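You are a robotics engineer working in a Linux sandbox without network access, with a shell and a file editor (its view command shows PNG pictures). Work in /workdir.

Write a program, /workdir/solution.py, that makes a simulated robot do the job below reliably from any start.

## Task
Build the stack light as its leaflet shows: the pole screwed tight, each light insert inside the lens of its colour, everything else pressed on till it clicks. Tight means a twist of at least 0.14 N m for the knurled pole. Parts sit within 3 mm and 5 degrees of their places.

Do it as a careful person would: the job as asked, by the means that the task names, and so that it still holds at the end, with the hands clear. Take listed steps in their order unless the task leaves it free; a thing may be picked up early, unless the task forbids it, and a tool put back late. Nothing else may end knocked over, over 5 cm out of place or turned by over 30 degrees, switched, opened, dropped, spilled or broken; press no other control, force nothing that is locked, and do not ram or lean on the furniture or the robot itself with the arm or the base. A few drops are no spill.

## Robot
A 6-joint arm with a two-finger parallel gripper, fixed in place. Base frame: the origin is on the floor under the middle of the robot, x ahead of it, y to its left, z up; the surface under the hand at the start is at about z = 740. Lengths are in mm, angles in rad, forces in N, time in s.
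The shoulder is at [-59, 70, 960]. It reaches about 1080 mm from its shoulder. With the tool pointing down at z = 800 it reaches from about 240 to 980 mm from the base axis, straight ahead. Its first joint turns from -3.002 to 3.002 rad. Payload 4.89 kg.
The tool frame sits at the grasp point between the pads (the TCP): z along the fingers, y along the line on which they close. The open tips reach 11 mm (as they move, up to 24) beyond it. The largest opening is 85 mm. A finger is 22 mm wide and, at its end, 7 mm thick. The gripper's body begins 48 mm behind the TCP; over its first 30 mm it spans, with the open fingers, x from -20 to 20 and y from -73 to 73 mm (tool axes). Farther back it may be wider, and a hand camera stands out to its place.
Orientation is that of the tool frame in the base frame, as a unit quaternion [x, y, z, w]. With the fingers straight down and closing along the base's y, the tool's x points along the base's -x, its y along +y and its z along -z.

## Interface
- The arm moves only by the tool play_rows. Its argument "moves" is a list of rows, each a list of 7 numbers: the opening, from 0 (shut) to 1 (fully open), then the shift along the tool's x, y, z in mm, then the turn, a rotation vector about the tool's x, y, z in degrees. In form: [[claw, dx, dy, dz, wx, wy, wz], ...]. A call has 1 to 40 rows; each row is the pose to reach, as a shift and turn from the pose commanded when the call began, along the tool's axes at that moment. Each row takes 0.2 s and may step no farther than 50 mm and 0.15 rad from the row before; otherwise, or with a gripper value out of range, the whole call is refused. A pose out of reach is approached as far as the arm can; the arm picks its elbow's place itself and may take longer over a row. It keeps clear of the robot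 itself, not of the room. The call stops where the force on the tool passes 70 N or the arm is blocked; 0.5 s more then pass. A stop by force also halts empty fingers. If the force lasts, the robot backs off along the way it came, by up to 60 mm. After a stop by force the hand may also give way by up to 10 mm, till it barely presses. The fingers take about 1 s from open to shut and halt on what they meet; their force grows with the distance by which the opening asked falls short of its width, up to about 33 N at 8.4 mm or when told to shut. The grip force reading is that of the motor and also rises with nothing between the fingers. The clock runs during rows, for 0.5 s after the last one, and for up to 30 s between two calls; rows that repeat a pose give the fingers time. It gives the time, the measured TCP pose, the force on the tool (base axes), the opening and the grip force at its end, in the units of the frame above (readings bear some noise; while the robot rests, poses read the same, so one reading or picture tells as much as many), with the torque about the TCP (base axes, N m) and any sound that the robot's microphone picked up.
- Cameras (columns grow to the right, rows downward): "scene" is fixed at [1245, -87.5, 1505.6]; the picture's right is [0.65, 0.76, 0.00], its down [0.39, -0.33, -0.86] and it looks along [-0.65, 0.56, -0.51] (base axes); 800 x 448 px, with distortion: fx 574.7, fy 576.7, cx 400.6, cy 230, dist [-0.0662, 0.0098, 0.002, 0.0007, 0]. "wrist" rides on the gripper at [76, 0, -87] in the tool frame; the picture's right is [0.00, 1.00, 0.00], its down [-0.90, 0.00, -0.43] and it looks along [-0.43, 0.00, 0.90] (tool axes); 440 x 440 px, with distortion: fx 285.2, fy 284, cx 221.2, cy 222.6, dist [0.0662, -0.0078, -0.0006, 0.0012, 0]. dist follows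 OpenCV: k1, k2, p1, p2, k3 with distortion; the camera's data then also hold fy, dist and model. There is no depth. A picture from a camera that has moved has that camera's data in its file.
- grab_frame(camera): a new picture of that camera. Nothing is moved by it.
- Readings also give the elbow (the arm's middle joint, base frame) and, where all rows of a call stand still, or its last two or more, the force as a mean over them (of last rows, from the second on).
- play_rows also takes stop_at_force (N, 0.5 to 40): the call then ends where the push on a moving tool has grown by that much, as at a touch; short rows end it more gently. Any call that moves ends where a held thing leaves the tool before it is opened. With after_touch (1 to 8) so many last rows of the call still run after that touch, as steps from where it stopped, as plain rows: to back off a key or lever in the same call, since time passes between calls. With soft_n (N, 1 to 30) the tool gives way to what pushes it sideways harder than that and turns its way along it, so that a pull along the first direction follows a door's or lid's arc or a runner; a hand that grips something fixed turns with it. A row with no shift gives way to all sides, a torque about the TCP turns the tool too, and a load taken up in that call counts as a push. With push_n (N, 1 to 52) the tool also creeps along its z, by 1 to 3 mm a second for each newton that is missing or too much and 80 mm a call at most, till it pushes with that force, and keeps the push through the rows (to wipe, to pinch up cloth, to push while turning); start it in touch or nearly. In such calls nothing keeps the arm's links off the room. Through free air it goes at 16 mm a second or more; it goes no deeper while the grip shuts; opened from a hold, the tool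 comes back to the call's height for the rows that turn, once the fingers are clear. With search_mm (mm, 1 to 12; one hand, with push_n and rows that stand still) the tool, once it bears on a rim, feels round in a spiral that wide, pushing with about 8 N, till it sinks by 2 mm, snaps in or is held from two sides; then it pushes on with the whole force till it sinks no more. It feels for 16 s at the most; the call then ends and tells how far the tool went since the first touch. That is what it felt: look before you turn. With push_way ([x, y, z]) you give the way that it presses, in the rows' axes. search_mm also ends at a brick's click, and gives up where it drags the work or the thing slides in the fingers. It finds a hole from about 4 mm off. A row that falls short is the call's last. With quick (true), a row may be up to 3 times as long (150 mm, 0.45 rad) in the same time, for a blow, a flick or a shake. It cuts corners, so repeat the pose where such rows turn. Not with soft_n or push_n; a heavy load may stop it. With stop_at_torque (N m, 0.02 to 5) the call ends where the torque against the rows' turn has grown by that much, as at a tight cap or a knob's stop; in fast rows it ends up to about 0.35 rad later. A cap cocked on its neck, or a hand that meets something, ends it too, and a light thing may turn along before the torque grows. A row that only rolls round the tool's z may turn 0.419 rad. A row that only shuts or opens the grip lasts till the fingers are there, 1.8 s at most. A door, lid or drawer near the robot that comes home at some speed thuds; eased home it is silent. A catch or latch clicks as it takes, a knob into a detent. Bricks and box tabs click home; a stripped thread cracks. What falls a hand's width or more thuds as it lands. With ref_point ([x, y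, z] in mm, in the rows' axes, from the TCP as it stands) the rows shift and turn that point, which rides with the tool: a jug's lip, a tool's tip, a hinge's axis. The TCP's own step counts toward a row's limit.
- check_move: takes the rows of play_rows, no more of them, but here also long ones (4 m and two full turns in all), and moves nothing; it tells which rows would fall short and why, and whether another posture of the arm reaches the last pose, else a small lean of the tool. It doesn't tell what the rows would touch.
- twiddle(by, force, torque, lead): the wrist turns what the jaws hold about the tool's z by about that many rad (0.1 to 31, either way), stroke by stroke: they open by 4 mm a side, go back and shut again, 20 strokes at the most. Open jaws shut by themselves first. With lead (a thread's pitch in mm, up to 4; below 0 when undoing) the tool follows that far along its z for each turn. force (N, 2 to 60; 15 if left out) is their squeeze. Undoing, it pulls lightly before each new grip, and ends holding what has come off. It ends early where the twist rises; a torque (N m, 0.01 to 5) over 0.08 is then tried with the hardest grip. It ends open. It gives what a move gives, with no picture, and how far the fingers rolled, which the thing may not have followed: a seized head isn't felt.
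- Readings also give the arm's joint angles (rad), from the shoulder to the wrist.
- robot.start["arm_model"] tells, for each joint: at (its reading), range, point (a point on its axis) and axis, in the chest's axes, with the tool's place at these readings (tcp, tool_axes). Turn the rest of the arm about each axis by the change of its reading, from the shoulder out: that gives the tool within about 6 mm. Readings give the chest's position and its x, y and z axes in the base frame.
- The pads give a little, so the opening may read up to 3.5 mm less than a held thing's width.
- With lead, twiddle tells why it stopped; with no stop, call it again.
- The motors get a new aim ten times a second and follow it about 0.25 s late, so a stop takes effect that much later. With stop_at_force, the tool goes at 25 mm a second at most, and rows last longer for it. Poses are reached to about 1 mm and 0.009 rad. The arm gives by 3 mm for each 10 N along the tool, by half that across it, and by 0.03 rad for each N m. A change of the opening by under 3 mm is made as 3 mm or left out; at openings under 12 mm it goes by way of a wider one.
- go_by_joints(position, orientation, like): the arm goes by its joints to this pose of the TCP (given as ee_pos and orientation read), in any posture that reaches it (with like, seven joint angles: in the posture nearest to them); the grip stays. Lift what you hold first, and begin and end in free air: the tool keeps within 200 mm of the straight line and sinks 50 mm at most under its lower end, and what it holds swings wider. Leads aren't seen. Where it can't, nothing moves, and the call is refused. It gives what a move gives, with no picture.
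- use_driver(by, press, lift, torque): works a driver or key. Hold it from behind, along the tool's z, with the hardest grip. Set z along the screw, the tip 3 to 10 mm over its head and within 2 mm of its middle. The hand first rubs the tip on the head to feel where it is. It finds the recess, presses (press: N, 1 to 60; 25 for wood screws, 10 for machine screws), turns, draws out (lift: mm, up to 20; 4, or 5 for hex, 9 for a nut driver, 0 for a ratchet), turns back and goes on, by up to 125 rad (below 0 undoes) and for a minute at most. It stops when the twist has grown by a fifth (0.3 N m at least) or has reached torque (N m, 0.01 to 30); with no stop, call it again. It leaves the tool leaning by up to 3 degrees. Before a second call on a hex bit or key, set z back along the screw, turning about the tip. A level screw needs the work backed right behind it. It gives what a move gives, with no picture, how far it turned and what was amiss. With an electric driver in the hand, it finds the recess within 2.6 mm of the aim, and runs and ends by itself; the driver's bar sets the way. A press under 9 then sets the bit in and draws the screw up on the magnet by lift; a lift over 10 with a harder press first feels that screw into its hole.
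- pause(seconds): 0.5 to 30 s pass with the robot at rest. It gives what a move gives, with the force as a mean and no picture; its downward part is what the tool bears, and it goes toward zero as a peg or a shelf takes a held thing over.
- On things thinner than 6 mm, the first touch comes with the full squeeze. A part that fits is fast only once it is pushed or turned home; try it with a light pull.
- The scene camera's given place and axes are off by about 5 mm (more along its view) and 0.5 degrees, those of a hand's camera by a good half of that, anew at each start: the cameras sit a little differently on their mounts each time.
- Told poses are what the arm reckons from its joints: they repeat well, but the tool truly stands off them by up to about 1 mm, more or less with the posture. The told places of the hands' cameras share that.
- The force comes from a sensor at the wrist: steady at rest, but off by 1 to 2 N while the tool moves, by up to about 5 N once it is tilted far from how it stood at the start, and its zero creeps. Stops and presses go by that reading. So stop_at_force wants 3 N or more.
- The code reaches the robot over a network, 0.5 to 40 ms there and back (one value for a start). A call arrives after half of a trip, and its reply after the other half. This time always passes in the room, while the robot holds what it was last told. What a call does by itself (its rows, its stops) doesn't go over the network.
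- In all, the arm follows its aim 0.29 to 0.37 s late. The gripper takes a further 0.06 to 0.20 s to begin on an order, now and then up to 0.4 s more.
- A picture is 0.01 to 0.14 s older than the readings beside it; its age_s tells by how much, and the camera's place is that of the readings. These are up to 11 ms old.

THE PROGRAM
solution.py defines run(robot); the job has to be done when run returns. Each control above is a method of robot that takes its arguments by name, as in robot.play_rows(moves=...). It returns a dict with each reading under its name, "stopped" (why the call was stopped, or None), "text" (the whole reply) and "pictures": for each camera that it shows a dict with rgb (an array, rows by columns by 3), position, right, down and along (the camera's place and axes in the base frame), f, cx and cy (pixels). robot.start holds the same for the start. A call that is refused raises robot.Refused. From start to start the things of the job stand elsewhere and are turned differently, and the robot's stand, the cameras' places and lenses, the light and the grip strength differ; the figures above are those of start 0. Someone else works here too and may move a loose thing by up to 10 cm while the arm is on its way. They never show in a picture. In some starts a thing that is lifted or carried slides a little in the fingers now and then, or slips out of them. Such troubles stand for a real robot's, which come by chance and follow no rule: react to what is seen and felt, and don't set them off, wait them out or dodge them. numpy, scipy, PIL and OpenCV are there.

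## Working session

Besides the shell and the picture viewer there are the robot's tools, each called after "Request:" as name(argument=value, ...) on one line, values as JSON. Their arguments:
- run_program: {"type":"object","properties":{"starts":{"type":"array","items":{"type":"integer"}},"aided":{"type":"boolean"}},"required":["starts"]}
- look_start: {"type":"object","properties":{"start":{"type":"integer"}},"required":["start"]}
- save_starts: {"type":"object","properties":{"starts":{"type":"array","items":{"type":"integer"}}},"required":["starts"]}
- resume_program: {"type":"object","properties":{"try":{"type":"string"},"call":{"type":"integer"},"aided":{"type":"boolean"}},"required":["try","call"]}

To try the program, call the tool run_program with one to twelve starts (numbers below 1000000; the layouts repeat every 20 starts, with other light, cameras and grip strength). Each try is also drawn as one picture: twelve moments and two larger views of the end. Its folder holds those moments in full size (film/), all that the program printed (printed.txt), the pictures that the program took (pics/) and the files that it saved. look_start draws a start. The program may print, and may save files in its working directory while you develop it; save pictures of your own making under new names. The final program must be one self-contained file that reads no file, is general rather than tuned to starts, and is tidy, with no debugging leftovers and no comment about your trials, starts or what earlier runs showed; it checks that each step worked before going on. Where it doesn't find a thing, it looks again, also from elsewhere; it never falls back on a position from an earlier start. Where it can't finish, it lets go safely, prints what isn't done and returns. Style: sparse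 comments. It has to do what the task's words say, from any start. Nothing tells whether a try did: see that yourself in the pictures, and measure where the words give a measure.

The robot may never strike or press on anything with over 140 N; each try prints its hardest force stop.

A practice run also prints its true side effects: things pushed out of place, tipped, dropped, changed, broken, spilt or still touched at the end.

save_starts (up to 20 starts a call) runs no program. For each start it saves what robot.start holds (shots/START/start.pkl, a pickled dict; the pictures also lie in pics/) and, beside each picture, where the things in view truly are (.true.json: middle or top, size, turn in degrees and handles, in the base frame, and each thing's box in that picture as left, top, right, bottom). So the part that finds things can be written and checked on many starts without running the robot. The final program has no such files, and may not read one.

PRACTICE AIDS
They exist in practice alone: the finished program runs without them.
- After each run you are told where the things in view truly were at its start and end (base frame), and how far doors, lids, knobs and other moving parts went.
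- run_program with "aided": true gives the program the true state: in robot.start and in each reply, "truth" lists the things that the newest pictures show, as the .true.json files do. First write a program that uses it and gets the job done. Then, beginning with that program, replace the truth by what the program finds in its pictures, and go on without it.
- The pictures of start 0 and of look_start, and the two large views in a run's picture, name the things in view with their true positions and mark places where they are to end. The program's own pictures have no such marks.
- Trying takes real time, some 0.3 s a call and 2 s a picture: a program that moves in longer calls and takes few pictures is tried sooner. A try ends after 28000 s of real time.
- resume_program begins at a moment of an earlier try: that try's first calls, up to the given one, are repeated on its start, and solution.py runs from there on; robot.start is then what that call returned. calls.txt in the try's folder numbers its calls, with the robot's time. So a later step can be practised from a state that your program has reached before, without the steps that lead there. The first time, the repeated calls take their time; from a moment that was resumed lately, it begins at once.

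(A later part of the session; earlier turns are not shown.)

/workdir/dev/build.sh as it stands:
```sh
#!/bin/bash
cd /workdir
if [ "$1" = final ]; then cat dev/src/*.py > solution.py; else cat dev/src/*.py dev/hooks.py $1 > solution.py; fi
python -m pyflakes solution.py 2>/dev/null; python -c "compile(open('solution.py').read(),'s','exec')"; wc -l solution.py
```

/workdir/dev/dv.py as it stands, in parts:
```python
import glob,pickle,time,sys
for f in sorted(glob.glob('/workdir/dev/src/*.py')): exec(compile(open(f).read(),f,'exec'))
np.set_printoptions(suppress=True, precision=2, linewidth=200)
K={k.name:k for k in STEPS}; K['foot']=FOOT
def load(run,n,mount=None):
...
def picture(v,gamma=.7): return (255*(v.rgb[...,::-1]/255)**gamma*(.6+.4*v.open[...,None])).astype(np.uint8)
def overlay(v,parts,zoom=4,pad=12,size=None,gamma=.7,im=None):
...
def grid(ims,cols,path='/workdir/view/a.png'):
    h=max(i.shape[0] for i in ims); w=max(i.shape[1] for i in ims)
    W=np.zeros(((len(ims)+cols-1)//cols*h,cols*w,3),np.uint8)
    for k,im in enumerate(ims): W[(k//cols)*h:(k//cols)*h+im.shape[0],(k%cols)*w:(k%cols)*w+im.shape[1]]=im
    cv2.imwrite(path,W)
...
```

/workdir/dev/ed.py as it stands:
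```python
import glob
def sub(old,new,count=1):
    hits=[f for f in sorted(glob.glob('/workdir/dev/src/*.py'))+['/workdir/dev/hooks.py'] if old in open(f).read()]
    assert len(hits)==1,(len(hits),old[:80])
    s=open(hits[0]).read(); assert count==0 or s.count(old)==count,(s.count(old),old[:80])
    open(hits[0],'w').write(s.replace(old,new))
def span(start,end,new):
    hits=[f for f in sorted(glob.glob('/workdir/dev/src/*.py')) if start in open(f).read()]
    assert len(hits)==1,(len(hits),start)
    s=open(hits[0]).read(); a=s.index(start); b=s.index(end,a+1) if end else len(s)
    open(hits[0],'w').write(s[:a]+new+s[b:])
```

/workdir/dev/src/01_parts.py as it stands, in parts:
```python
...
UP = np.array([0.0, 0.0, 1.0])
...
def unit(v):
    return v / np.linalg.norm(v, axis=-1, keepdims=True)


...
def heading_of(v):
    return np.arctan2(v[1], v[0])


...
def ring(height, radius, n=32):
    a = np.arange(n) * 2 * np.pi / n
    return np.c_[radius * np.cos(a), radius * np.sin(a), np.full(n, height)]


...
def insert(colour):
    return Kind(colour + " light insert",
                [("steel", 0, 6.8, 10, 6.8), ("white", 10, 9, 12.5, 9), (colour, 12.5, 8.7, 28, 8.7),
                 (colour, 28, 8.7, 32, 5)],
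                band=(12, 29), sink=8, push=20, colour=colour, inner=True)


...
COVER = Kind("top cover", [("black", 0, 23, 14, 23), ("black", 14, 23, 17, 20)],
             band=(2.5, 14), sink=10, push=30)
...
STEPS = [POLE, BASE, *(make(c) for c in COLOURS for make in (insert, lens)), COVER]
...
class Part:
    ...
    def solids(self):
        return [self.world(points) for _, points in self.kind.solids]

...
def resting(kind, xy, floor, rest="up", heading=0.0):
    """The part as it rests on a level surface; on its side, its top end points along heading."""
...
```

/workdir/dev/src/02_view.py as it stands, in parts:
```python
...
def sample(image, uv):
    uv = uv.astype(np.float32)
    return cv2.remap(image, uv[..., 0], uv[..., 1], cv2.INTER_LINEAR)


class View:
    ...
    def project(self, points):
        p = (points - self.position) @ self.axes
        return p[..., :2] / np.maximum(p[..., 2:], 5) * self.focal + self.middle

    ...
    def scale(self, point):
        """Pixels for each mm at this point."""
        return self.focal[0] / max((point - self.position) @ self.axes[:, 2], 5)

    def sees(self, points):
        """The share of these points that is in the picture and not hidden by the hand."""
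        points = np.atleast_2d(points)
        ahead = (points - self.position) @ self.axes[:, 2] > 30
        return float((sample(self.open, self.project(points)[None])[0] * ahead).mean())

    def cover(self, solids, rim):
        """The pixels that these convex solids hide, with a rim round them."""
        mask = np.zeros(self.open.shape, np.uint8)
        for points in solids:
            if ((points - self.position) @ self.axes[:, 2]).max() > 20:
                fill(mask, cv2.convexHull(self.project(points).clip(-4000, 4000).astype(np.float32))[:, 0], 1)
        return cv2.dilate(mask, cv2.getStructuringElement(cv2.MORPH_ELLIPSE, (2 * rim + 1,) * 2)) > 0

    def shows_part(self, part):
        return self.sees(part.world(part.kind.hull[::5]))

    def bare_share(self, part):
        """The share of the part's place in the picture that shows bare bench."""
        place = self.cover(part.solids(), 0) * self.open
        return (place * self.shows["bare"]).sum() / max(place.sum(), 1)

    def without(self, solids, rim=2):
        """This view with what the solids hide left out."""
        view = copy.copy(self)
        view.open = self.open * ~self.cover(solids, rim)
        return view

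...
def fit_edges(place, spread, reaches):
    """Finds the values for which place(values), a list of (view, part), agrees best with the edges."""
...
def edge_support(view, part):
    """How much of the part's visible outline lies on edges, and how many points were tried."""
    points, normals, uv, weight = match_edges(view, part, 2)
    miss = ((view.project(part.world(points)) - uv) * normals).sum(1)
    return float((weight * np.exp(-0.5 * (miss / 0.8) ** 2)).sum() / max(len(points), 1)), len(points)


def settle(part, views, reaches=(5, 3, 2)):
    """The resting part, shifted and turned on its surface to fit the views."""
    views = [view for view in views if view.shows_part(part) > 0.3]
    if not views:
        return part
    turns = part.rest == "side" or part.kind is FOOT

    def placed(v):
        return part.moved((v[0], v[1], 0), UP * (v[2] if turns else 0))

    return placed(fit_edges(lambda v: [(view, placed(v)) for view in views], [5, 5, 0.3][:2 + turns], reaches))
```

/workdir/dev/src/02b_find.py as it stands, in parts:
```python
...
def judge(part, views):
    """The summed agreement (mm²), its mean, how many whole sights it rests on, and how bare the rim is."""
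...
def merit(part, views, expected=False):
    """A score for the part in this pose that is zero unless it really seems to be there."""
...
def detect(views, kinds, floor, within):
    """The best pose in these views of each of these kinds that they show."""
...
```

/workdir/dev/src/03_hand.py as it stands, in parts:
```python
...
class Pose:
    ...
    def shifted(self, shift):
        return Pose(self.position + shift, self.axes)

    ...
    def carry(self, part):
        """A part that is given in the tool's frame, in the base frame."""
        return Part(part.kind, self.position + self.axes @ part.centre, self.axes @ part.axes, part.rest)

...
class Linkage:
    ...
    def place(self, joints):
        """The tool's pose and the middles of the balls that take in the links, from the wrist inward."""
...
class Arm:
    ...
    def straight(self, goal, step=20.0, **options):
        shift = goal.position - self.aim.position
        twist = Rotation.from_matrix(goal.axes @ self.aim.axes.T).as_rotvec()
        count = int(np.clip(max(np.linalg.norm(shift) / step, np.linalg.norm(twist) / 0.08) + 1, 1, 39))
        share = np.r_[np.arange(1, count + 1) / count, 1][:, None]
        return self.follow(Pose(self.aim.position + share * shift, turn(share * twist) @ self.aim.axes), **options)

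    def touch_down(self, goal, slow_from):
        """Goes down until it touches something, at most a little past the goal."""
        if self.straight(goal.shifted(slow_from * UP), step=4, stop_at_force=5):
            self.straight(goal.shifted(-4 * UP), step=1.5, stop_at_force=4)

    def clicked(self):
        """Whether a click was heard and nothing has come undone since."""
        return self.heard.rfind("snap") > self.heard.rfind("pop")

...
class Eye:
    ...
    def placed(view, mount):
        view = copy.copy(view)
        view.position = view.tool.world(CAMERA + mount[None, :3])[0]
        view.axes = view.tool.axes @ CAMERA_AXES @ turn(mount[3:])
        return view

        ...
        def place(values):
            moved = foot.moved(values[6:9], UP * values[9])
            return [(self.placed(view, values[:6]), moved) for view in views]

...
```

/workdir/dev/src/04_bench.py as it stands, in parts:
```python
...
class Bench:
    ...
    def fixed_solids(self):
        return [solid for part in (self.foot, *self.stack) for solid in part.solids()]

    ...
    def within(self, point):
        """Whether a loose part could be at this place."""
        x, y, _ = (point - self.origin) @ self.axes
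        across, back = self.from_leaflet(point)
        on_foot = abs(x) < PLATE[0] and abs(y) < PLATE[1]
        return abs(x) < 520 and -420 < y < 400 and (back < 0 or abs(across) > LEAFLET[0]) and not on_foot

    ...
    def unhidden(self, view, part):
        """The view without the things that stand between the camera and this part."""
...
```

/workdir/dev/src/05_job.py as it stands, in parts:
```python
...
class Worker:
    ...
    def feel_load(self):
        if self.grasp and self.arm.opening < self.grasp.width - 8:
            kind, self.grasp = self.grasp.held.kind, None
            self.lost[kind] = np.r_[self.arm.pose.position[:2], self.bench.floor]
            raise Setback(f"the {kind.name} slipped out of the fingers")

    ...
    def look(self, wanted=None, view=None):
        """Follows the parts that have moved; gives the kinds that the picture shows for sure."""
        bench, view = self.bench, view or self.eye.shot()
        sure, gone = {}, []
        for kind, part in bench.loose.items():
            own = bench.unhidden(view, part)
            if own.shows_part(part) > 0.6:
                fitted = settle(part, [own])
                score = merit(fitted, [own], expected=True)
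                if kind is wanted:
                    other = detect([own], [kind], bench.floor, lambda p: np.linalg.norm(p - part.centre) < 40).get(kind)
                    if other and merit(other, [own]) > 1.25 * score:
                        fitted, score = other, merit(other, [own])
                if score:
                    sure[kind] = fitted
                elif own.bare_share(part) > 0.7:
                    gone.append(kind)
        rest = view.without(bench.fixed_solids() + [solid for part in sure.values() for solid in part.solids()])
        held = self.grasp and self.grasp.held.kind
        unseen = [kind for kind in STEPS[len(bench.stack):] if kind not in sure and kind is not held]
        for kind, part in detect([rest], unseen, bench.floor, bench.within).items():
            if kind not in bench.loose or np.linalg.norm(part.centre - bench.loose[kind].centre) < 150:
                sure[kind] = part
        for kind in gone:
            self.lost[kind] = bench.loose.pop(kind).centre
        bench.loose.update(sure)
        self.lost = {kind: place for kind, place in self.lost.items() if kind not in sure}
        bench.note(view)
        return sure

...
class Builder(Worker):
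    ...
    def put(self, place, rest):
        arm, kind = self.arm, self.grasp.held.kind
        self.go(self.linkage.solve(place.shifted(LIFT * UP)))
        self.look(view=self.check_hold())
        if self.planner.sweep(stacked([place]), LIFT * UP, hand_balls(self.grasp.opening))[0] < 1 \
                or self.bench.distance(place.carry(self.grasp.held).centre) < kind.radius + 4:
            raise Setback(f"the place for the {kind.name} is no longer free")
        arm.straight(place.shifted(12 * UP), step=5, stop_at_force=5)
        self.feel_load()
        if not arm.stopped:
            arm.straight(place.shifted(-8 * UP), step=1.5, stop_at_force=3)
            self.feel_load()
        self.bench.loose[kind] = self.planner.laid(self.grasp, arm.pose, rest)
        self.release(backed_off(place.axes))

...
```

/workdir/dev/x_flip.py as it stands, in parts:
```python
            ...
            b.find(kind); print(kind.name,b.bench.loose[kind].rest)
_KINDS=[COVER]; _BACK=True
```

```bash
cd /workdir; awk '/^put/{f=1} f' runs/018_start31/log.txt | cut -c1-200 | head -30; awk '/^put/{f=1} f' runs/018_start30/log.txt | cut -c1-200 | head -20
```

```text
put P[625.6  -4.4 771.7] h-60 t-0.72 side
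   #49 rows4  t 80.1 p [611.3 -31.5 900.2] F [ 0.7  0.4 -2.1] M [-0.09, 0.25, 0.05] w 45.9 36.0  
   #50 rows20  t 84.7 p [625.9  -4.1 847. ] F [-0.6  0.3 -0.6] M [-0.08, -0.16, 0.05] w 45.9 36.1  
check_hold
   #52 shot 16
  = check_hold V [-6.5  0.  18. ] upright 48.8 err [-0.9  0.2 -0.2] tilt 90 [0.2s]
look
  = look <green lens up [ 558.  -420.6  766. ] h0 err [-1.  -4.6  0. ] tilt 0> <terminal base up [ 561.9 -112.1  761. ] h0 err [-1.1  1.9  0. ] tilt 0> <red light insert side [ 646.5 -158.2  749. ] h1
   #53 rows14 {'stop_at_force': 5} t 89.9 p [625.3  -4.2 783.4] F [-0.3  0.6  0.1] M [-0.04, -0.08, 0.03] w 45.9 36.6  
      miss [-0.3  0.2 -0.3] [-0.  -0.1 -0. ]
   #54 rows15 {'stop_at_force': 3} t 91.3 p [625.4  -4.3 779.8] F [-1.1  0.3  1.8] M [0.16, 0.01, 0.13] w 45.9 36.4 stopped in row 5: the force on the tool changed by as much as was aske {'stopped in 
      miss [-0.2  0.1 16.1] [-0.  -0.1 -0. ]
   #55 rows1  t 92.5 p [625.4  -4.1 779.7] F [0.2 0.5 0.1] M [-0.05, -0.04, -0.02] w 60.5 0.1  
   #56 rows8  t 94.7 p [611.9  18.6 849.9] F [-0.5  0.3 -0.8] M [-0.09, -0.16, 0.05] w 60.5 0.1  
  = put   [0.9s]
find top cover
   #57 rows9  t 97.1 p [625.4  12.6 999.5] F [ 0.3 -0.4  0.2] M [0.08, 0.06, -0.01] w 60.5 0.0  
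look top cover
   #59 shot 17
  = look <orange lens up [ 706.4 -131.7  766. ] h0 err [-1.6  0.3  0. ] tilt 0> <terminal base up [ 561.2 -113.6  761. ] h0 err [-1.8  0.4  0. ] tilt 0> <red light insert side [ 647.1 -162.1  749. ] h
  = find   [0.9s]
put P[ 65.6 723.8 771.7] h-30 t-0.72 side
   #49 rows4  t 84.9 p [ 72.8 710.6 899.7] F [ 0.1 -0.3 -0.9] M [0.04, 0.07, -0.08] w 45.9 27.2  
   #50 rows18  t 89.1 p [ 66.1 724.2 846.9] F [ 0.3 -2.   1.7] M [0.19, 0.16, 0.18] w 45.5 26.9  
check_hold
   #52 shot 16
  = check_hold V [-7.2  0.  17.6] upright 48.9 err [-0.   0.6 -0.5] tilt 88 [0.2s]
look
  = look <green lens up [263.9 754.  766. ] h0 err [ 1.9 -0.   0. ] tilt 0> <green light insert side [198.6 775.1 749. ] h-3 err [1.6 0.1 0. ] tilt 90> <orange lens down [384.  822.9 766. ] h0 err [-5
   #53 rows14 {'stop_at_force': 5} t 94.8 p [ 65.3 724.4 783.8] F [ 0.  -1.2  2.5] M [0.15, 0.19, 0.13] w 45.5 26.9  
      miss [-0.3  0.6  0.1] [ 0.  -0.2 -0.1]
   #54 rows15 {'stop_at_force': 3} t 97.7 p [ 65.3 724.  770.8] F [ 0.4 -1.1  2.5] M [0.15, 0.17, 0.14] w 45.5 27.1 stopped in row 12: the force on the tool changed by as much as was ask {'stopped in 
      miss [-0.3  0.2  7.1] [ 0.  -0.2 -0.1]
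   #55 rows1  t 99.0 p [ 66.3 723.7 770.7] F [ 0.2 -1.6  2.4] M [0.16, 0.15, 0.17] w 60.7 0.0  
   #56 rows8  t 101.2 p [ 43.  736.4 840.4] F [ 0.4 -1.4  1.3] M [0.1, 0.12, 0.12] w 60.7 0.1  
  = put   [1.3s]
find top cover
   #57 rows9  t 103.7 p [ 58.3 737.5 998.9] F [-0.6 -0.7  0.2] M [0.06, -0.09, -0.01] w 60.3 0.1  
      miss [ 1.3 -1.  -0.2] [0.  0.4 0.2]
look top cover
   #59 shot 17
```

```bash
cd /workdir; cat > /tmp/a.py <<'E'
import sys; sys.path.insert(0,'/workdir/dev')
from dv import *
d='/workdir/runs/018_start30'
v=load(d,16); nx=load(d,17)
o=K['orange lens']; a=v.loose[o]; b=nx.loose[o]
print(a.centre,b.centre,b.rest, np.linalg.norm(v.position-a.centre))
for p in (a,b): print(judge(p,[v]),edge_support(v,p),merit(p,[v]),v.shows_part(p),v.bare_share(p))
grid([cv2.resize(picture(v),None,fx=1.5,fy=1.5),overlay(v,[a,b],size=660)],2)
E
python /tmp/a.py
```

```text
[435.68 825.15 766.  ] [383.97 822.92 766.  ] down 482.8899027090196
(np.float64(2450.6756742844864), np.float64(1.0630047227372128), 0.6153846383094788, np.float64(0.9946332328459796)) (0.6169223704583415, 58) 0.0 0.6153846383094788 0.06821524
(np.float64(1195.5889371211242), np.float64(0.5470243829959318), 0.6899038553237915, np.float64(0.8239067463922923)) (0.4494823809145466, 65) 573.387602096371 0.6899038553237915 0.26662108
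```

View /workdir/view/a.png

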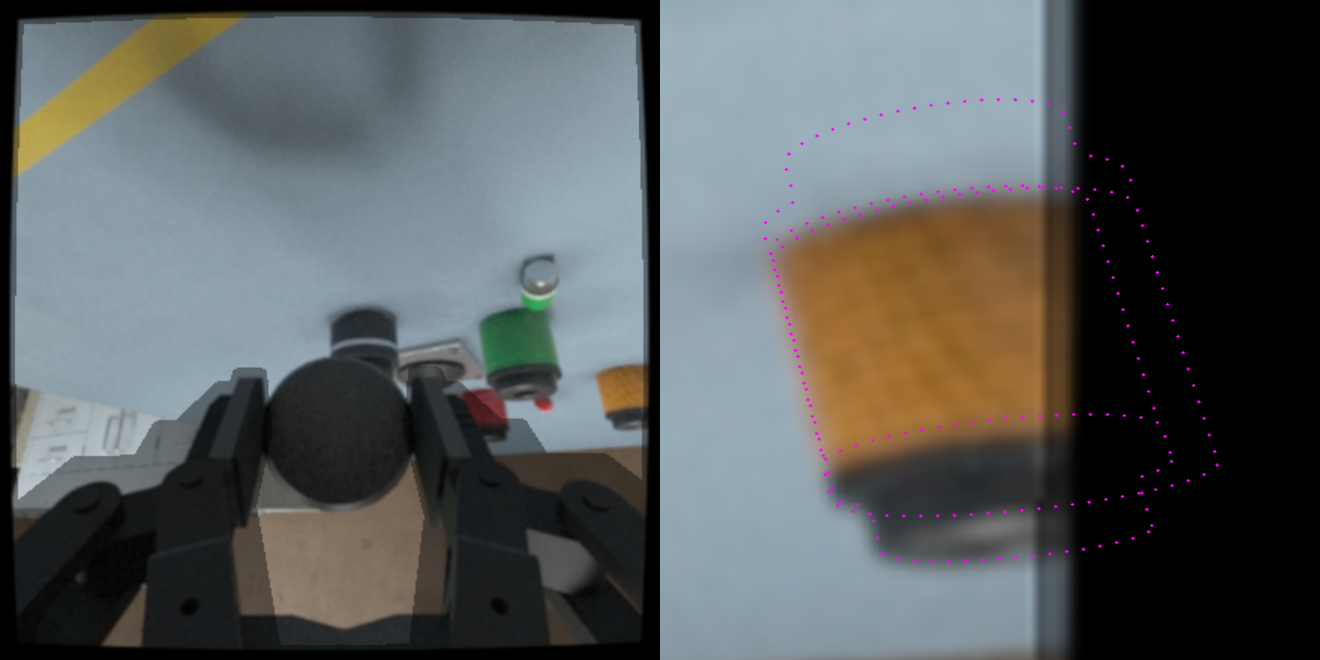

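```bash
cd /workdir; cat > dev/t_cup.py <<'E'
import sys; sys.path.insert(0,'/workdir/dev')
from dv import *
rows=[]
for d in sorted(glob.glob('/workdir/runs/01[3-9]_*')):
    fs=sorted(glob.glob(d+'/shot*.pkl')); got=0
    for f in fs[::-1]:
        s=pickle.load(open(f,'rb')); n=int(f[-7:-4])
        if s['cam']!='wrist' or not s['truth'] or not s['mount'].any() or (s['held'] and 'cover' in s['held'][0]): continue
        t=[x for x in s['truth'] if 'cover' in x['name']]
        if not t or t[0]['centre'][2]>750: continue
        down=t[0]['tilt']>170
        if not down and got>=8: continue
        v=load(d,n); p=resting(COVER,t[0]['centre'][:2],740)
        if v.shows_part(p)<0.9: continue
        p=settle(p,[v],(3,2)); got+=not down
        R=np.arange(0,23.1,1.0)
        prof=np.array([sample(v.light,v.project(np.r_[p.centre[:2],753]+ring(0,r,24))[None])[0] for r in R])
        ray=p.centre-v.position
        rows.append(dict(d=d,n=n,down=down,prof=prof,dist=np.linalg.norm(ray),steep=-unit(ray)[2],head=heading_of(ray),im=overlay(v,[p],size=160,gamma=.45)))
pickle.dump(rows,open('/tmp/cup.pkl','wb')); print(len(rows),sum(r['down'] for r in rows))
E
time python dev/t_cup.py; python - <<'E'
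import sys; sys.path.insert(0,'/workdir/dev')
from dv import *
rows=pickle.load(open('/tmp/cup.pkl','rb'))
D=[r for r in rows if r['down']]; U=[r for r in rows if not r['down']]
grid([r['im'] for r in D[:20]+U[::max(1,len(U)//30)][:30]],10)
E
```

```text
202 17
real	0m50.605s
user	0m51.894s
sys	0m2.183s
```

View /workdir/view/a.png

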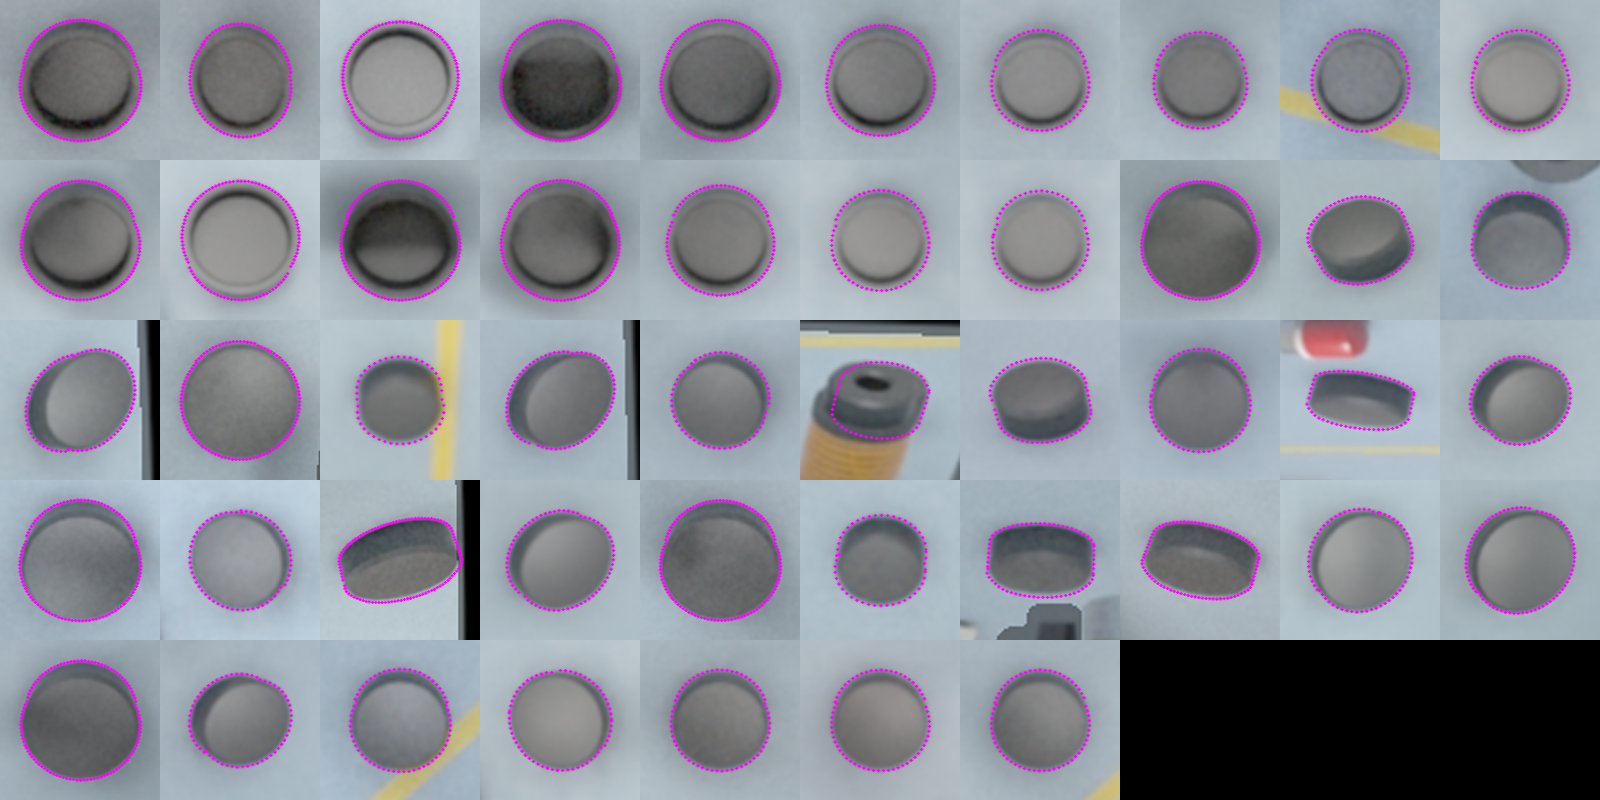

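```bash
cd /workdir; python - <<'E'
import sys; sys.path.insert(0,'/workdir/dev')
from dv import *
rows=pickle.load(open('/tmp/cup.pkl','rb'))
A=np.arange(24)*np.pi/12
out=[]
for r in rows:
    far=np.cos(A-r['head'])>0.3
    P=r['prof'][:,far]
    m1=np.median(P[20:22].max(0)-P[12:21].min(0))      # rim over wall
    m2=np.median(np.median(r['prof'][20:22])-P[12:21].min(0))
    m3=np.median(P[:14].max(0)-P[12:21].min(0))
    out.append((r['down'],r['dist'],r['steep'],m1,m2,m3))
out=np.array(out); print(out[out[:,0]==1])
U=out[(out[:,0]==0)&(out[:,2]>0.6)]; print(len(U)); 
for c in (3,4,5): print(U[np.argsort(-U[:,c])[:8]])
E
```

```text
[[  1.   193.62   0.91   1.52   1.51   1.65]
 [  1.   286.68   0.96   1.11   1.02   1.2 ]
 [  1.   208.46   0.96   1.4    1.51   1.84]
 [  1.   196.15   0.92   1.15   1.11   0.71]
 [  1.   203.06   0.95   1.08   1.07   1.09]
 [  1.   262.94   0.95   1.23   1.27   1.49]
 [  1.   342.89   0.95   0.76   0.99   1.2 ]
 [  1.   382.56   0.95   0.78   0.76   0.92]
 [  1.   350.75   0.97   0.97   0.99   1.24]
 [  1.   344.32   0.95   0.34   0.74   1.04]
 [  1.   197.77   0.93   1.62   1.39   1.57]
 [  1.   209.82   0.96   1.35   1.4    1.6 ]
 [  1.   197.21   0.92   1.39   0.71   1.43]
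 [  1.   204.7    0.95   1.34   1.13   1.42]
 [  1.   264.59   0.95   1.13   1.04   1.2 ]
 [  1.   344.07   0.95   0.87   0.84   1.08]
 [  1.   384.69   0.95   0.44   0.68   0.84]]
160
[[  0.   441.32   0.83   0.36   0.2    0.17]
 [  0.   375.51   0.81   0.34   0.86   0.6 ]
 [  0.   497.55   0.73   0.29   0.1    0.09]
 [  0.   529.4    0.68   0.28   0.13   0.13]
 [  0.   528.43   0.69   0.25   0.12   0.12]
 [  0.   442.47   0.82   0.23   0.12   0.2 ]
 [  0.   442.24   0.82   0.22   0.13   0.2 ]
 [  0.   474.08   0.76   0.22   0.08   0.13]]
[[  0.   375.51   0.81   0.34   0.86   0.6 ]
 [  0.   387.67   0.7    0.14   0.37   0.09]
 [  0.   369.9    0.98   0.     0.21   0.52]
 [  0.   441.32   0.83   0.36   0.2    0.17]
 [  0.   411.4    0.86   0.     0.18   0.52]
 [  0.   393.43   0.92   0.16   0.16   0.3 ]
 [  0.   393.85   0.92   0.17   0.15   0.3 ]
 [  0.   398.11   0.92   0.16   0.14   0.36]]
[[  0.   375.51   0.81   0.34   0.86   0.6 ]
 [  0.   369.9    0.98   0.     0.21   0.52]
 [  0.   411.4    0.86   0.     0.18   0.52]
 [  0.   344.83   0.94   0.01   0.1    0.51]
 [  0.   347.2    0.94   0.03   0.07   0.47]
 [  0.   345.35   0.94   0.02   0.06   0.46]
 [  0.   193.43   0.92   0.     0.02   0.45]
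 [  0.   208.02   0.96   0.    -0.02   0.43]]
```

```bash
cd /workdir; python - <<'E'
import sys; sys.path.insert(0,'dev')
from ed import *
sub('''def settle(part, views, reaches=(5, 3, 2)):''','''def hollow(view, cover):
    """Whether the cover shows the dark inner wall of its open side."""
    face = cover.centre + 4.5 * UP
    light = sample(view.light, view.project(face + np.array([ring(0, r) for r in range(12, 22)])))
    far = ring(0, 1) @ unit((face - view.position) * [1, 1, 0]) > 0.3
    return np.median(light[-2:]) - np.median(light[:-1, far].min(0)) > 0.45


def settle(part, views, reaches=(5, 3, 2)):''')
sub('''    return placed(fit_edges(lambda v: [(view, placed(v)) for view in views], [5, 5, 0.3][:2 + turns], reaches))
''','''    part = placed(fit_edges(lambda v: [(view, placed(v)) for view in views], [5, 5, 0.3][:2 + turns], reaches))
    if part.kind is COVER and part.rest != "side":
        best = max(views, key=lambda view: view.shows_part(part) ** 4 * view.scale(part.centre))
        return resting(COVER, part.centre, part.centre[2] - COVER.length / 2, "down" if hollow(best, part) else "up")
    return part
''')
sub('''    def sees(self, points):''','''    def overlooks(self, point):
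        """Whether it looks down on the point steeply enough to place it."""
        return unit(self.position - point)[2] > 0.35

    def sees(self, points):''')
span('''        sure, gone = {}, []
''','''        for kind in gone:''','''        sure, staying, gone = {}, {}, []
        for kind, part in bench.loose.items():
            own = bench.unhidden(view, part)
            if own.shows_part(part) > 0.6 and view.overlooks(part.centre):
                fitted = settle(part, [own])
                score = merit(fitted, [own], expected=True)
                if kind is wanted:
                    other = detect([own], [kind], bench.floor, lambda p: np.linalg.norm(p - part.centre) < 40).get(kind)
                    if other and merit(other, [own]) > 1.25 * score:
                        fitted, score = other, merit(other, [own])
                if score:
                    sure[kind] = staying[kind] = fitted
                elif own.bare_share(part) > 0.7:
                    gone.append(kind)
            if kind not in sure and judge(part, [own])[1] > 0.75:
                staying[kind] = part
        rest = view.without(bench.fixed_solids() + [solid for part in staying.values() for solid in part.solids()])
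        held = self.grasp and self.grasp.held.kind
        unseen = [kind for kind in STEPS[len(bench.stack):] if kind not in staying and kind is not held]
        for kind, part in detect([rest], unseen, bench.floor, lambda p: bench.within(p) and view.overlooks(p)).items():
            if kind not in bench.loose or np.linalg.norm(part.centre - bench.loose[kind].centre) < 150:
                sure[kind] = part
''')
span('''    def touch_down(self, goal, slow_from):''','''    def clicked(self):''','''    def touch_down(self, goal, slow_from, past=4):
        """Goes down until it touches something, at most so far past the goal; an early touch is tried again."""
        self.straight(goal.shifted(slow_from * UP), step=4, stop_at_force=5)
        for force in (4, 5):
            self.straight(goal.shifted(-past * UP), step=1.5, stop_at_force=force)
            if self.pose.position[2] - goal.position[2] < 3:
                break

''')
sub('''        arm.straight(place.shifted(12 * UP), step=5, stop_at_force=5)
        self.feel_load()
        if not arm.stopped:
            arm.straight(place.shifted(-8 * UP), step=1.5, stop_at_force=3)
            self.feel_load()
''','''        sunk = resting(kind, (0, 0), self.bench.floor, rest).centre[2] - place.carry(self.grasp.held).centre[2]
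        arm.touch_down(place.shifted(sunk * UP), 10, past=8)
        self.feel_load()
''')
E
sed -i 's/_KINDS=\[COVER\]; _BACK=True/_KINDS=[COVER,BASE,POLE,STEPS[2],STEPS[3]]; _BACK=True/' dev/x_flip.py; dev/build.sh dev/x_flip.py
```

```text
1719 solution.py
```

Request:
run_program(starts=[31,32,34], aided=true)

```text
start 31: the program ran to its end; ended at 1296 s after 712 calls; force stops 0; side effects: none; picture: runs/019_start31/film.png
truly, at the start (base frame, mm): knurled pole middle [722.0, -628.0, 754.0], turned -77.0 degrees; black terminal base middle [563.0, -114.0, 761.0], turned 165.0 degrees; green light insert middle [359.0, -71.0, 749.0], turned 19.0 degrees; green lens middle [559.0, -416.0, 766.0], turned -131.0 degrees; orange light insert middle [675.0, -338.0, 749.0], turned -60.0 degrees; orange lens middle [708.0, -132.0, 766.0], turned 17.0 degrees; red light insert middle [649.0, -164.0, 749.0], turned -82.0 degrees; red lens middle [659.0, -540.0, 766.0], turned 60.0 degrees; black top cover middle [605.0, -37.0, 748.0], turned 18.0 degrees
truly, at the end (base frame, mm): knurled pole middle [539.0, -542.0, 768.0], turned -178.0 degrees; black terminal base middle [534.0, -159.0, 761.0], turned 128.0 degrees; green light insert middle [353.0, -403.0, 749.0], turned -90.0 degrees; green lens middle [454.0, -461.0, 766.0], turned -61.0 degrees; orange light insert middle [675.0, -338.0, 749.0], turned -60.0 degrees; red light insert middle [649.0, -164.0, 749.0], turned -82.0 degrees; red lens middle [659.0, -540.0, 766.0], turned 60.0 degrees; black top cover middle [435.0, -301.0, 748.0], turned -65.0 degrees
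top cover up
terminal base up
knurled pole up
Trying again: the green light insert could not be approached.
Trying again: the green light insert could not be approached.
Trying again: the green light insert could not be approached.
Trying again: the green light insert could not be approached.
Trying again: the green light insert could not be approached.
green light insert side
green lens up
calls 712 shots 155 time 1296.1 cpu 178

start 32: the program ran to its end; ended at 585 s after 313 calls; force stops 0; side effects: none; picture: runs/019_start32/film.png
truly, at the start (base frame, mm): knurled pole middle [380.0, 538.0, 754.0], turned 16.0 degrees; black terminal base middle [388.0, 694.0, 761.0], turned 157.0 degrees; green light insert middle [217.0, 884.0, 749.0], turned 140.0 degrees; green lens middle [605.0, 633.0, 766.0], turned -91.0 degrees; orange light insert middle [592.0, 550.0, 749.0], turned -146.0 degrees; orange lens middle [212.0, 673.0, 766.0], turned 110.0 degrees; red light insert middle [345.0, 619.0, 749.0], turned -111.0 degrees; red lens middle [587.0, 725.0, 766.0], turned -91.0 degrees; black top cover middle [303.0, 500.0, 748.0], turned -100.0 degrees; brass cup holder middle [50.0, 615.0, 763.0], turned -90.0 degrees; brass cup holder middle [-10.0, 615.0, 763.0], turned -90.0 degrees; brass cup holder middle [50.0, 670.0, 763.0], turned -90.0 degrees; black thumb nut middle [112.0, 645.0, 747.0], turned -90.0 degrees; brass cup holder middle [-10.0, 670.0, 763.0], turned -90.0 degrees; red suction cup middle [60.0, 725.0, 755.0], turned -90.0 degrees; red suction cup middle [-5.0, 725.0, 755.0], turned -90.0 degrees
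truly, at the end (base frame, mm): 
setback the top cover slipped out of the fingers
setback the top cover slipped out of the fingers
Trying again: the top cover slipped out of the fingers.
top cover up
terminal base up
Traceback (most recent call last):
  File "solution.py", line 1678, in run
    try: _run(p)
         ~~~~^^^
  File "solution.py", line 1715, in _run
    b.find_lost(kind)
    ~~~~~~~~~~~^^^^^^
  File "solution.py", line 1366, in find_lost
    self.find(wanted)
    ~~~~~~~~~^^^^^^^^
  File "solution.py", line 1655, in g
    try: r=f(s,*a,**k)
           ~^^^^^^^^^^
  File "solution.py", line 1360, in find
    raise GiveUp(f"the {kind.name} was not found")
<run_path>.GiveUp: the knurled pole was not found
calls 313 shots 67 time 585.4 cpu 75

start 34: the program ran to its end; ended at 902 s after 465 calls; force stops 0; side effects: none; picture: runs/019_start34/film.png
truly, at the start (base frame, mm): knurled pole middle [223.0, 596.0, 754.0], turned 79.0 degrees; black terminal base middle [354.0, 761.0, 761.0], turned -87.0 degrees; green light insert middle [283.0, 822.0, 749.0], turned -148.0 degrees; green lens middle [506.0, 733.0, 766.0], turned -175.0 degrees; orange light insert middle [376.0, 576.0, 749.0], turned 129.0 degrees; orange lens middle [39.0, 733.0, 766.0], turned 40.0 degrees; red light insert middle [85.0, 662.0, 749.0], turned -26.0 degrees; red lens middle [621.0, 691.0, 766.0], turned 30.0 degrees; black top cover middle [191.0, 715.0, 748.0], turned -147.0 degrees; brass cup holder middle [-100.0, 615.0, 763.0], turned -90.0 degrees; black thumb nut middle [-38.0, 645.0, 747.0], turned -90.0 degrees; brass cup holder middle [-100.0, 670.0, 763.0], turned -90.0 degrees; brass cup holder middle [-160.0, 615.0, 763.0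], turned -90.0 degrees; red suction cup middle [-90.0, 725.0, 755.0], turned -90.0 degrees; brass cup holder middle [-160.0, 670.0, 763.0], turned -90.0 degrees; red suction cup middle [-155.0, 725.0, 755.0], turned -90.0 degrees
truly, at the end (base frame, mm): knurled pole middle [199.0, 555.0, 768.0], turned 153.0 degrees; black terminal base middle [501.0, 556.0, 761.0], turned -68.0 degrees; green light insert middle [280.0, 794.0, 756.0], turned -26.0 degrees; green lens middle [481.0, 676.0, 766.0], turned -165.0 degrees; orange light insert middle [376.0, 576.0, 749.0], turned 129.0 degrees; orange lens middle [39.0, 733.0, 766.0], turned 40.0 degrees; red light insert middle [85.0, 662.0, 749.0], turned -26.0 degrees; red lens middle [621.0, 691.0, 766.0], turned 30.0 degrees; black top cover middle [179.0, 714.0, 748.0], turned -85.0 degrees; stack light leaflet middle [320.0, 984.0, 873.0], turned 0.0 degrees
top cover up
terminal base up
knurled pole up
green light insert up
green lens up
calls 465 shots 92 time 902.5 cpu 101
```

```bash
cd /workdir; cat > dev/trk.py <<'E'
import sys,re
d,name=sys.argv[1:3]; lo=int(sys.argv[3]) if len(sys.argv)>3 else 0; n=int(sys.argv[4]) if len(sys.argv)>4 else 60
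shot=''; out=[]; cur=False
for i,l in enumerate(open(d+'/log.txt')):
    l=l.rstrip()
    m=re.search(r'#(\d+) shot (\d+)',l)
    if m: shot=f'#{m[1]}s{m[2]}'
    if re.match(r'(find|look|handle|approach|mount) \w',l): cur=name in l
    if i<lo or not cur: continue
    if re.match(r'  = (look|survey)',l):
        m=re.search(r'<'+name+r'([^>]*)>',l); out.append(f'{i} {shot} {l[4:10]} '+(m[1] if m else '-'))
    elif re.match(r'(pick|put|handle|find|mount|enter)|  = (pick|check_hold|approach|enter|press|screw)',l) or re.search('raised|thud|crack|pop',l): out.append(f'{i} '+re.sub(r' +',' ',re.sub(r' \[[0-9.]+s\]','',l))[:130])
print('\n'.join(out[:n]))
E
python dev/trk.py runs/019_start31 "green light insert" 0 50; echo; python dev/trk.py runs/019_start32 "knurled pole"
```

```text
509 find green light insert
513 #327s63 look <  side [356.7 -69.2 749. ] h-162 err [-2.3  1.8  0. ] tilt 90
519 #331s64 look <  side [357.5 -70.3 749. ] h-159 err [-1.5  0.7  0. ] tilt 90
520 pick G(P[362.8 -68.3 768.5] h-159 t-0.57 w17.4 c1.6)
526  = pick [ 5.8 0. 19.2] upright -122.3 err [-1.8 0.7 0. ] tilt 90
527 put P[ 419.1 -160.6 761.6] h75 t1.00 down
536  = check_hold V [ 5.8 0. 19.2] upright -122.3 err [-0.5 0.5 -1.6] tilt 180
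538 #343s65 look < -
549 #350s66 look < -
553 #353s67 look <  down [ 415.4 -178.   756. ] h0 err [ 0.4  2.  -1. ] tilt 180
558 #357s68 look < -
562 #360s69 look < -
563 find green light insert
577 #378s75 survey  down [ 415.  -178.6  756. ] h0 err [ 0.   1.4 -1. ] tilt 180
583 handle green light insert True
590 #386s77 look <  down [ 415.6 -179.4  756. ] h0 err [ 0.6  0.6 -1. ] tilt 180
591  = approach (G(P[ 421.2 -189.1 766.7] h-60 t0.85 w17.4 c0.5), P[ 365.3 -399.6 760.2] h-180 t-0.72, side) 
592 pick G(P[ 421.2 -189.1 766.7] h-60 t0.85 w17.4 c0.5)
598  = pick [-0.4 0. 15.4] upright -131.1 err [ 0.2 -0.3 -0.3] tilt 180
599 put P[ 365.3 -399.6 760.2] h-180 t-0.72 side
604  = check_hold V [-0.4 0. 15.4] upright -131.1 err [-0.8 0.7 0.3] tilt 91
606 #394s78 look   -
617 handle green light insert True
624 #404s79 look <  side [ 352.7 -402.8  749. ] h-180 err [-0.3  0.2  0. ] tilt 90
633 #411s81 look <  side [ 352.7 -403.1  749. ] h-179 err [-0.3 -0.1  0. ] tilt 90
642 #418s83 look <  side [ 352.7 -402.8  749. ] h-179 err [-0.3  0.2  0. ] tilt 90
651 #425s85 look <  side [ 352.8 -403.   749. ] h180 err [-0.2  0.   0. ] tilt 90
660 #432s87 look <  side [ 352.8 -402.8  749. ] h-180 err [-0.2  0.2  0. ] tilt 90
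669 #439s89 look <  side [ 352.6 -402.9  749. ] h-179 err [-0.4  0.1  0. ] tilt 90
670  approach raised Setback('the green light insert could not be approached')
671  handle raised Setback('the green light insert could not be approached')
676 handle green light insert True
682 #446s91 look <  side [ 352.6 -402.9  749. ] h-179 err [-0.4  0.1  0. ] tilt 90
691 #453s93 look <  side [ 352.7 -403.1  749. ] h179 err [-0.3 -0.1  0. ] tilt 90
700 #460s95 look <  side [ 352.5 -402.9  749. ] h180 err [-0.5  0.1  0. ] tilt 90
709 #467s97 look <  side [ 352.6 -403.1  749. ] h180 err [-0.4 -0.1  0. ] tilt 90
718 #474s99 look <  side [ 352.7 -402.9  749. ] h180 err [-0.3  0.1  0. ] tilt 90
727 #481s101 look <  side [ 352.8 -402.9  749. ] h179 err [-0.2  0.1  0. ] tilt 90
728  approach raised Setback('the green light insert could not be approached')
729  handle raised Setback('the green light insert could not be approached')
735 handle green light insert True
742 #488s103 look <  side [ 352.6 -402.6  749. ] h-179 err [-0.4  0.4  0. ] tilt 90
751 #495s105 look <  side [ 352.9 -402.7  749. ] h-180 err [-0.1  0.3  0. ] tilt 90
760 #502s107 look <  side [ 352.6 -402.9  749. ] h-180 err [-0.4  0.1  0. ] tilt 90
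769 #509s109 look <  side [ 352.7 -403.1  749. ] h180 err [-0.3 -0.1  0. ] tilt 90
778 #516s111 look <  side [ 352.6 -402.9  749. ] h-179 err [-0.4  0.1  0. ] tilt 90
787 #523s113 look <  side [ 352.6 -402.9  749. ] h-179 err [-0.4  0.1  0. ] tilt 90
788  approach raised Setback('the green light insert could not be approached')
789  handle raised Setback('the green light insert could not be approached')
794 handle green light insert True

376 find knurled pole
380 #246s49 look <  side [378.3 555.7 754.4] h5 err [ 0.3 -2.3  0.4] tilt 97
386 #250s50 look <  side [378.1 556.2 754.4] h6 err [ 0.1 -1.8  0.4] tilt 97
387 pick G(P[388.5 557.2 766.4] h-174 t0.85 w22 c1.2)
393  = pick [-16.1 0. 0.2] upright 145.8 err [ 0.5 -1.9 75.2] tilt 97
394 put P[261. 505.2 759.1] h30 t-0.60 down
399  = check_hold V [-16.1 0. 0.2] upright 145.8 err [-105. -45.8 89.1] tilt 97
401 #258s51 look < -
414 #266s52 look <  down [272.2 510.6 768. ] h0 err [-105.8  -47.4   14. ] tilt 97
418 #269s53 look <  down [273.1 511.1 768. ] h0 err [-104.9  -46.9   14. ] tilt 97
423 #273s54 look <  down [271.7 511.4 768. ] h0 err [-106.3  -46.6   14. ] tilt 97
427 #276s55 look < -
428 find knurled pole
442 #294s61 survey -
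457 #313s67 survey -
458  find raised GiveUp('the knurled pole was not found')
```

```bash
cd /workdir; sed -n 618,645p runs/019_start31/log.txt | cut -c1-220; cat > /tmp/a.py <<'E'
import sys; sys.path.insert(0,'/workdir/dev')
from dv import *
ims=[picture(load('/workdir/runs/019_start31',n)) for n in (79,80)]+[picture(load('/workdir/runs/019_start32',n)) for n in (51,52,53,54,55,56)]
grid(ims,4)
E
python /tmp/a.py
```

```text
handle green light insert True
approach green light insert True
   #400 rows1  t 755.6 p [ 390.8 -399.1  834.5] F [-0.1 -0.8 -1.5] M [0.12, 0.2, -0.02] w 31.6 0.0  
   #401 rows17  t 759.7 p [ 309.8 -398.9  900. ] F [-1.6 -0.2  0.7] M [-0.01, -0.15, 0.0] w 31.6 0.0  
   #402 rows4  t 761.1 p [ 310.3 -399.7  835.1] F [-2.1  0.   1.2] M [-0.04, -0.12, -0.01] w 31.6 0.0  
look green light insert
   #404 shot 79
  = look <green lens up [ 561.1 -415.2  766. ] h0 err [2.1 0.8 0. ] tilt 0> <top cover up [ 434.8 -299.2  748.5] h0 err [-0.2  1.8  0.5] tilt 0> <green light insert side [ 352.7 -402.8  749. ] h-180 err [-0.3  0.2  0. ] 
   #405 rows13  t 766.2 p [ 553.2 -507.9 1005.2] F [-0.3 -0.8 -0.3] M [0.15, -0.03, 0.0] w 31.6 0.1  
look knurled pole
   #407 shot 80
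  = look <red lens up [ 658.5 -538.1  766. ] h0 err [-0.5  1.9  0. ] tilt 0> <green lens up [ 558.7 -414.6  766. ] h0 err [-0.3  1.4  0. ] tilt 0> <green light insert side [ 349.8 -401.8  749. ] h-180 err [-3.2  1.2  0. 
   #408 rows1  t 769.2 p [ 552.9 -508.  1005. ] F [-0.4 -0.7  0. ] M [0.14, -0.03, 0.0] w 31.6 0.0  
   #409 rows13  t 772.5 p [ 305.  -402.5  834.5] F [-1.3 -1.1  0.9] M [0.07, -0.07, 0.1] w 31.6 0.0  
look green light insert
   #411 shot 81
  = look <green lens up [ 561.2 -415.5  766. ] h0 err [2.2 0.5 0. ] tilt 0> <top cover up [ 434.6 -299.6  748.5] h0 err [-0.4  1.4  0.5] tilt 0> <green light insert side [ 352.7 -403.1  749. ] h-179 err [-0.3 -0.1  0. ] 
   #412 rows13  t 777.5 p [ 552.5 -508.9 1004.6] F [-0.4 -0.6  0.2] M [0.13, -0.07, 0.01] w 31.6 0.0  
look knurled pole
   #414 shot 82
  = look <red lens up [ 658.5 -538.3  766. ] h0 err [-0.5  1.7  0. ] tilt 0> <green lens up [ 558.7 -414.7  766. ] h0 err [-0.3  1.3  0. ] tilt 0> <green light insert side [ 349.8 -402.   749. ] h179 err [-3.2  1.   0. ]
   #415 rows1  t 780.5 p [ 552.2 -508.9 1004.5] F [-0.7 -0.6  0.2] M [0.11, -0.11, 0.01] w 31.6 0.1  
   #416 rows13  t 783.7 p [ 305.3 -401.7  834. ] F [-1.6 -1.1  0.9] M [0.07, -0.1, 0.09] w 31.6 0.2  
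look green light insert
   #418 shot 83
  = look <green lens up [ 561.3 -415.3  766. ] h0 err [2.3 0.7 0. ] tilt 0> <top cover up [ 434.6 -299.3  748.5] h0 err [-0.4  1.7  0.5] tilt 0> <green light insert side [ 352.7 -402.8  749. ] h-179 err [-0.3  0.2  0. ] 
   #419 rows13  t 788.8 p [ 552.5 -508.1 1003.5] F [-0.7 -0.5 -0.2] M [0.13, -0.09, 0.01] w 31.6 0.0  
look knurled pole
```

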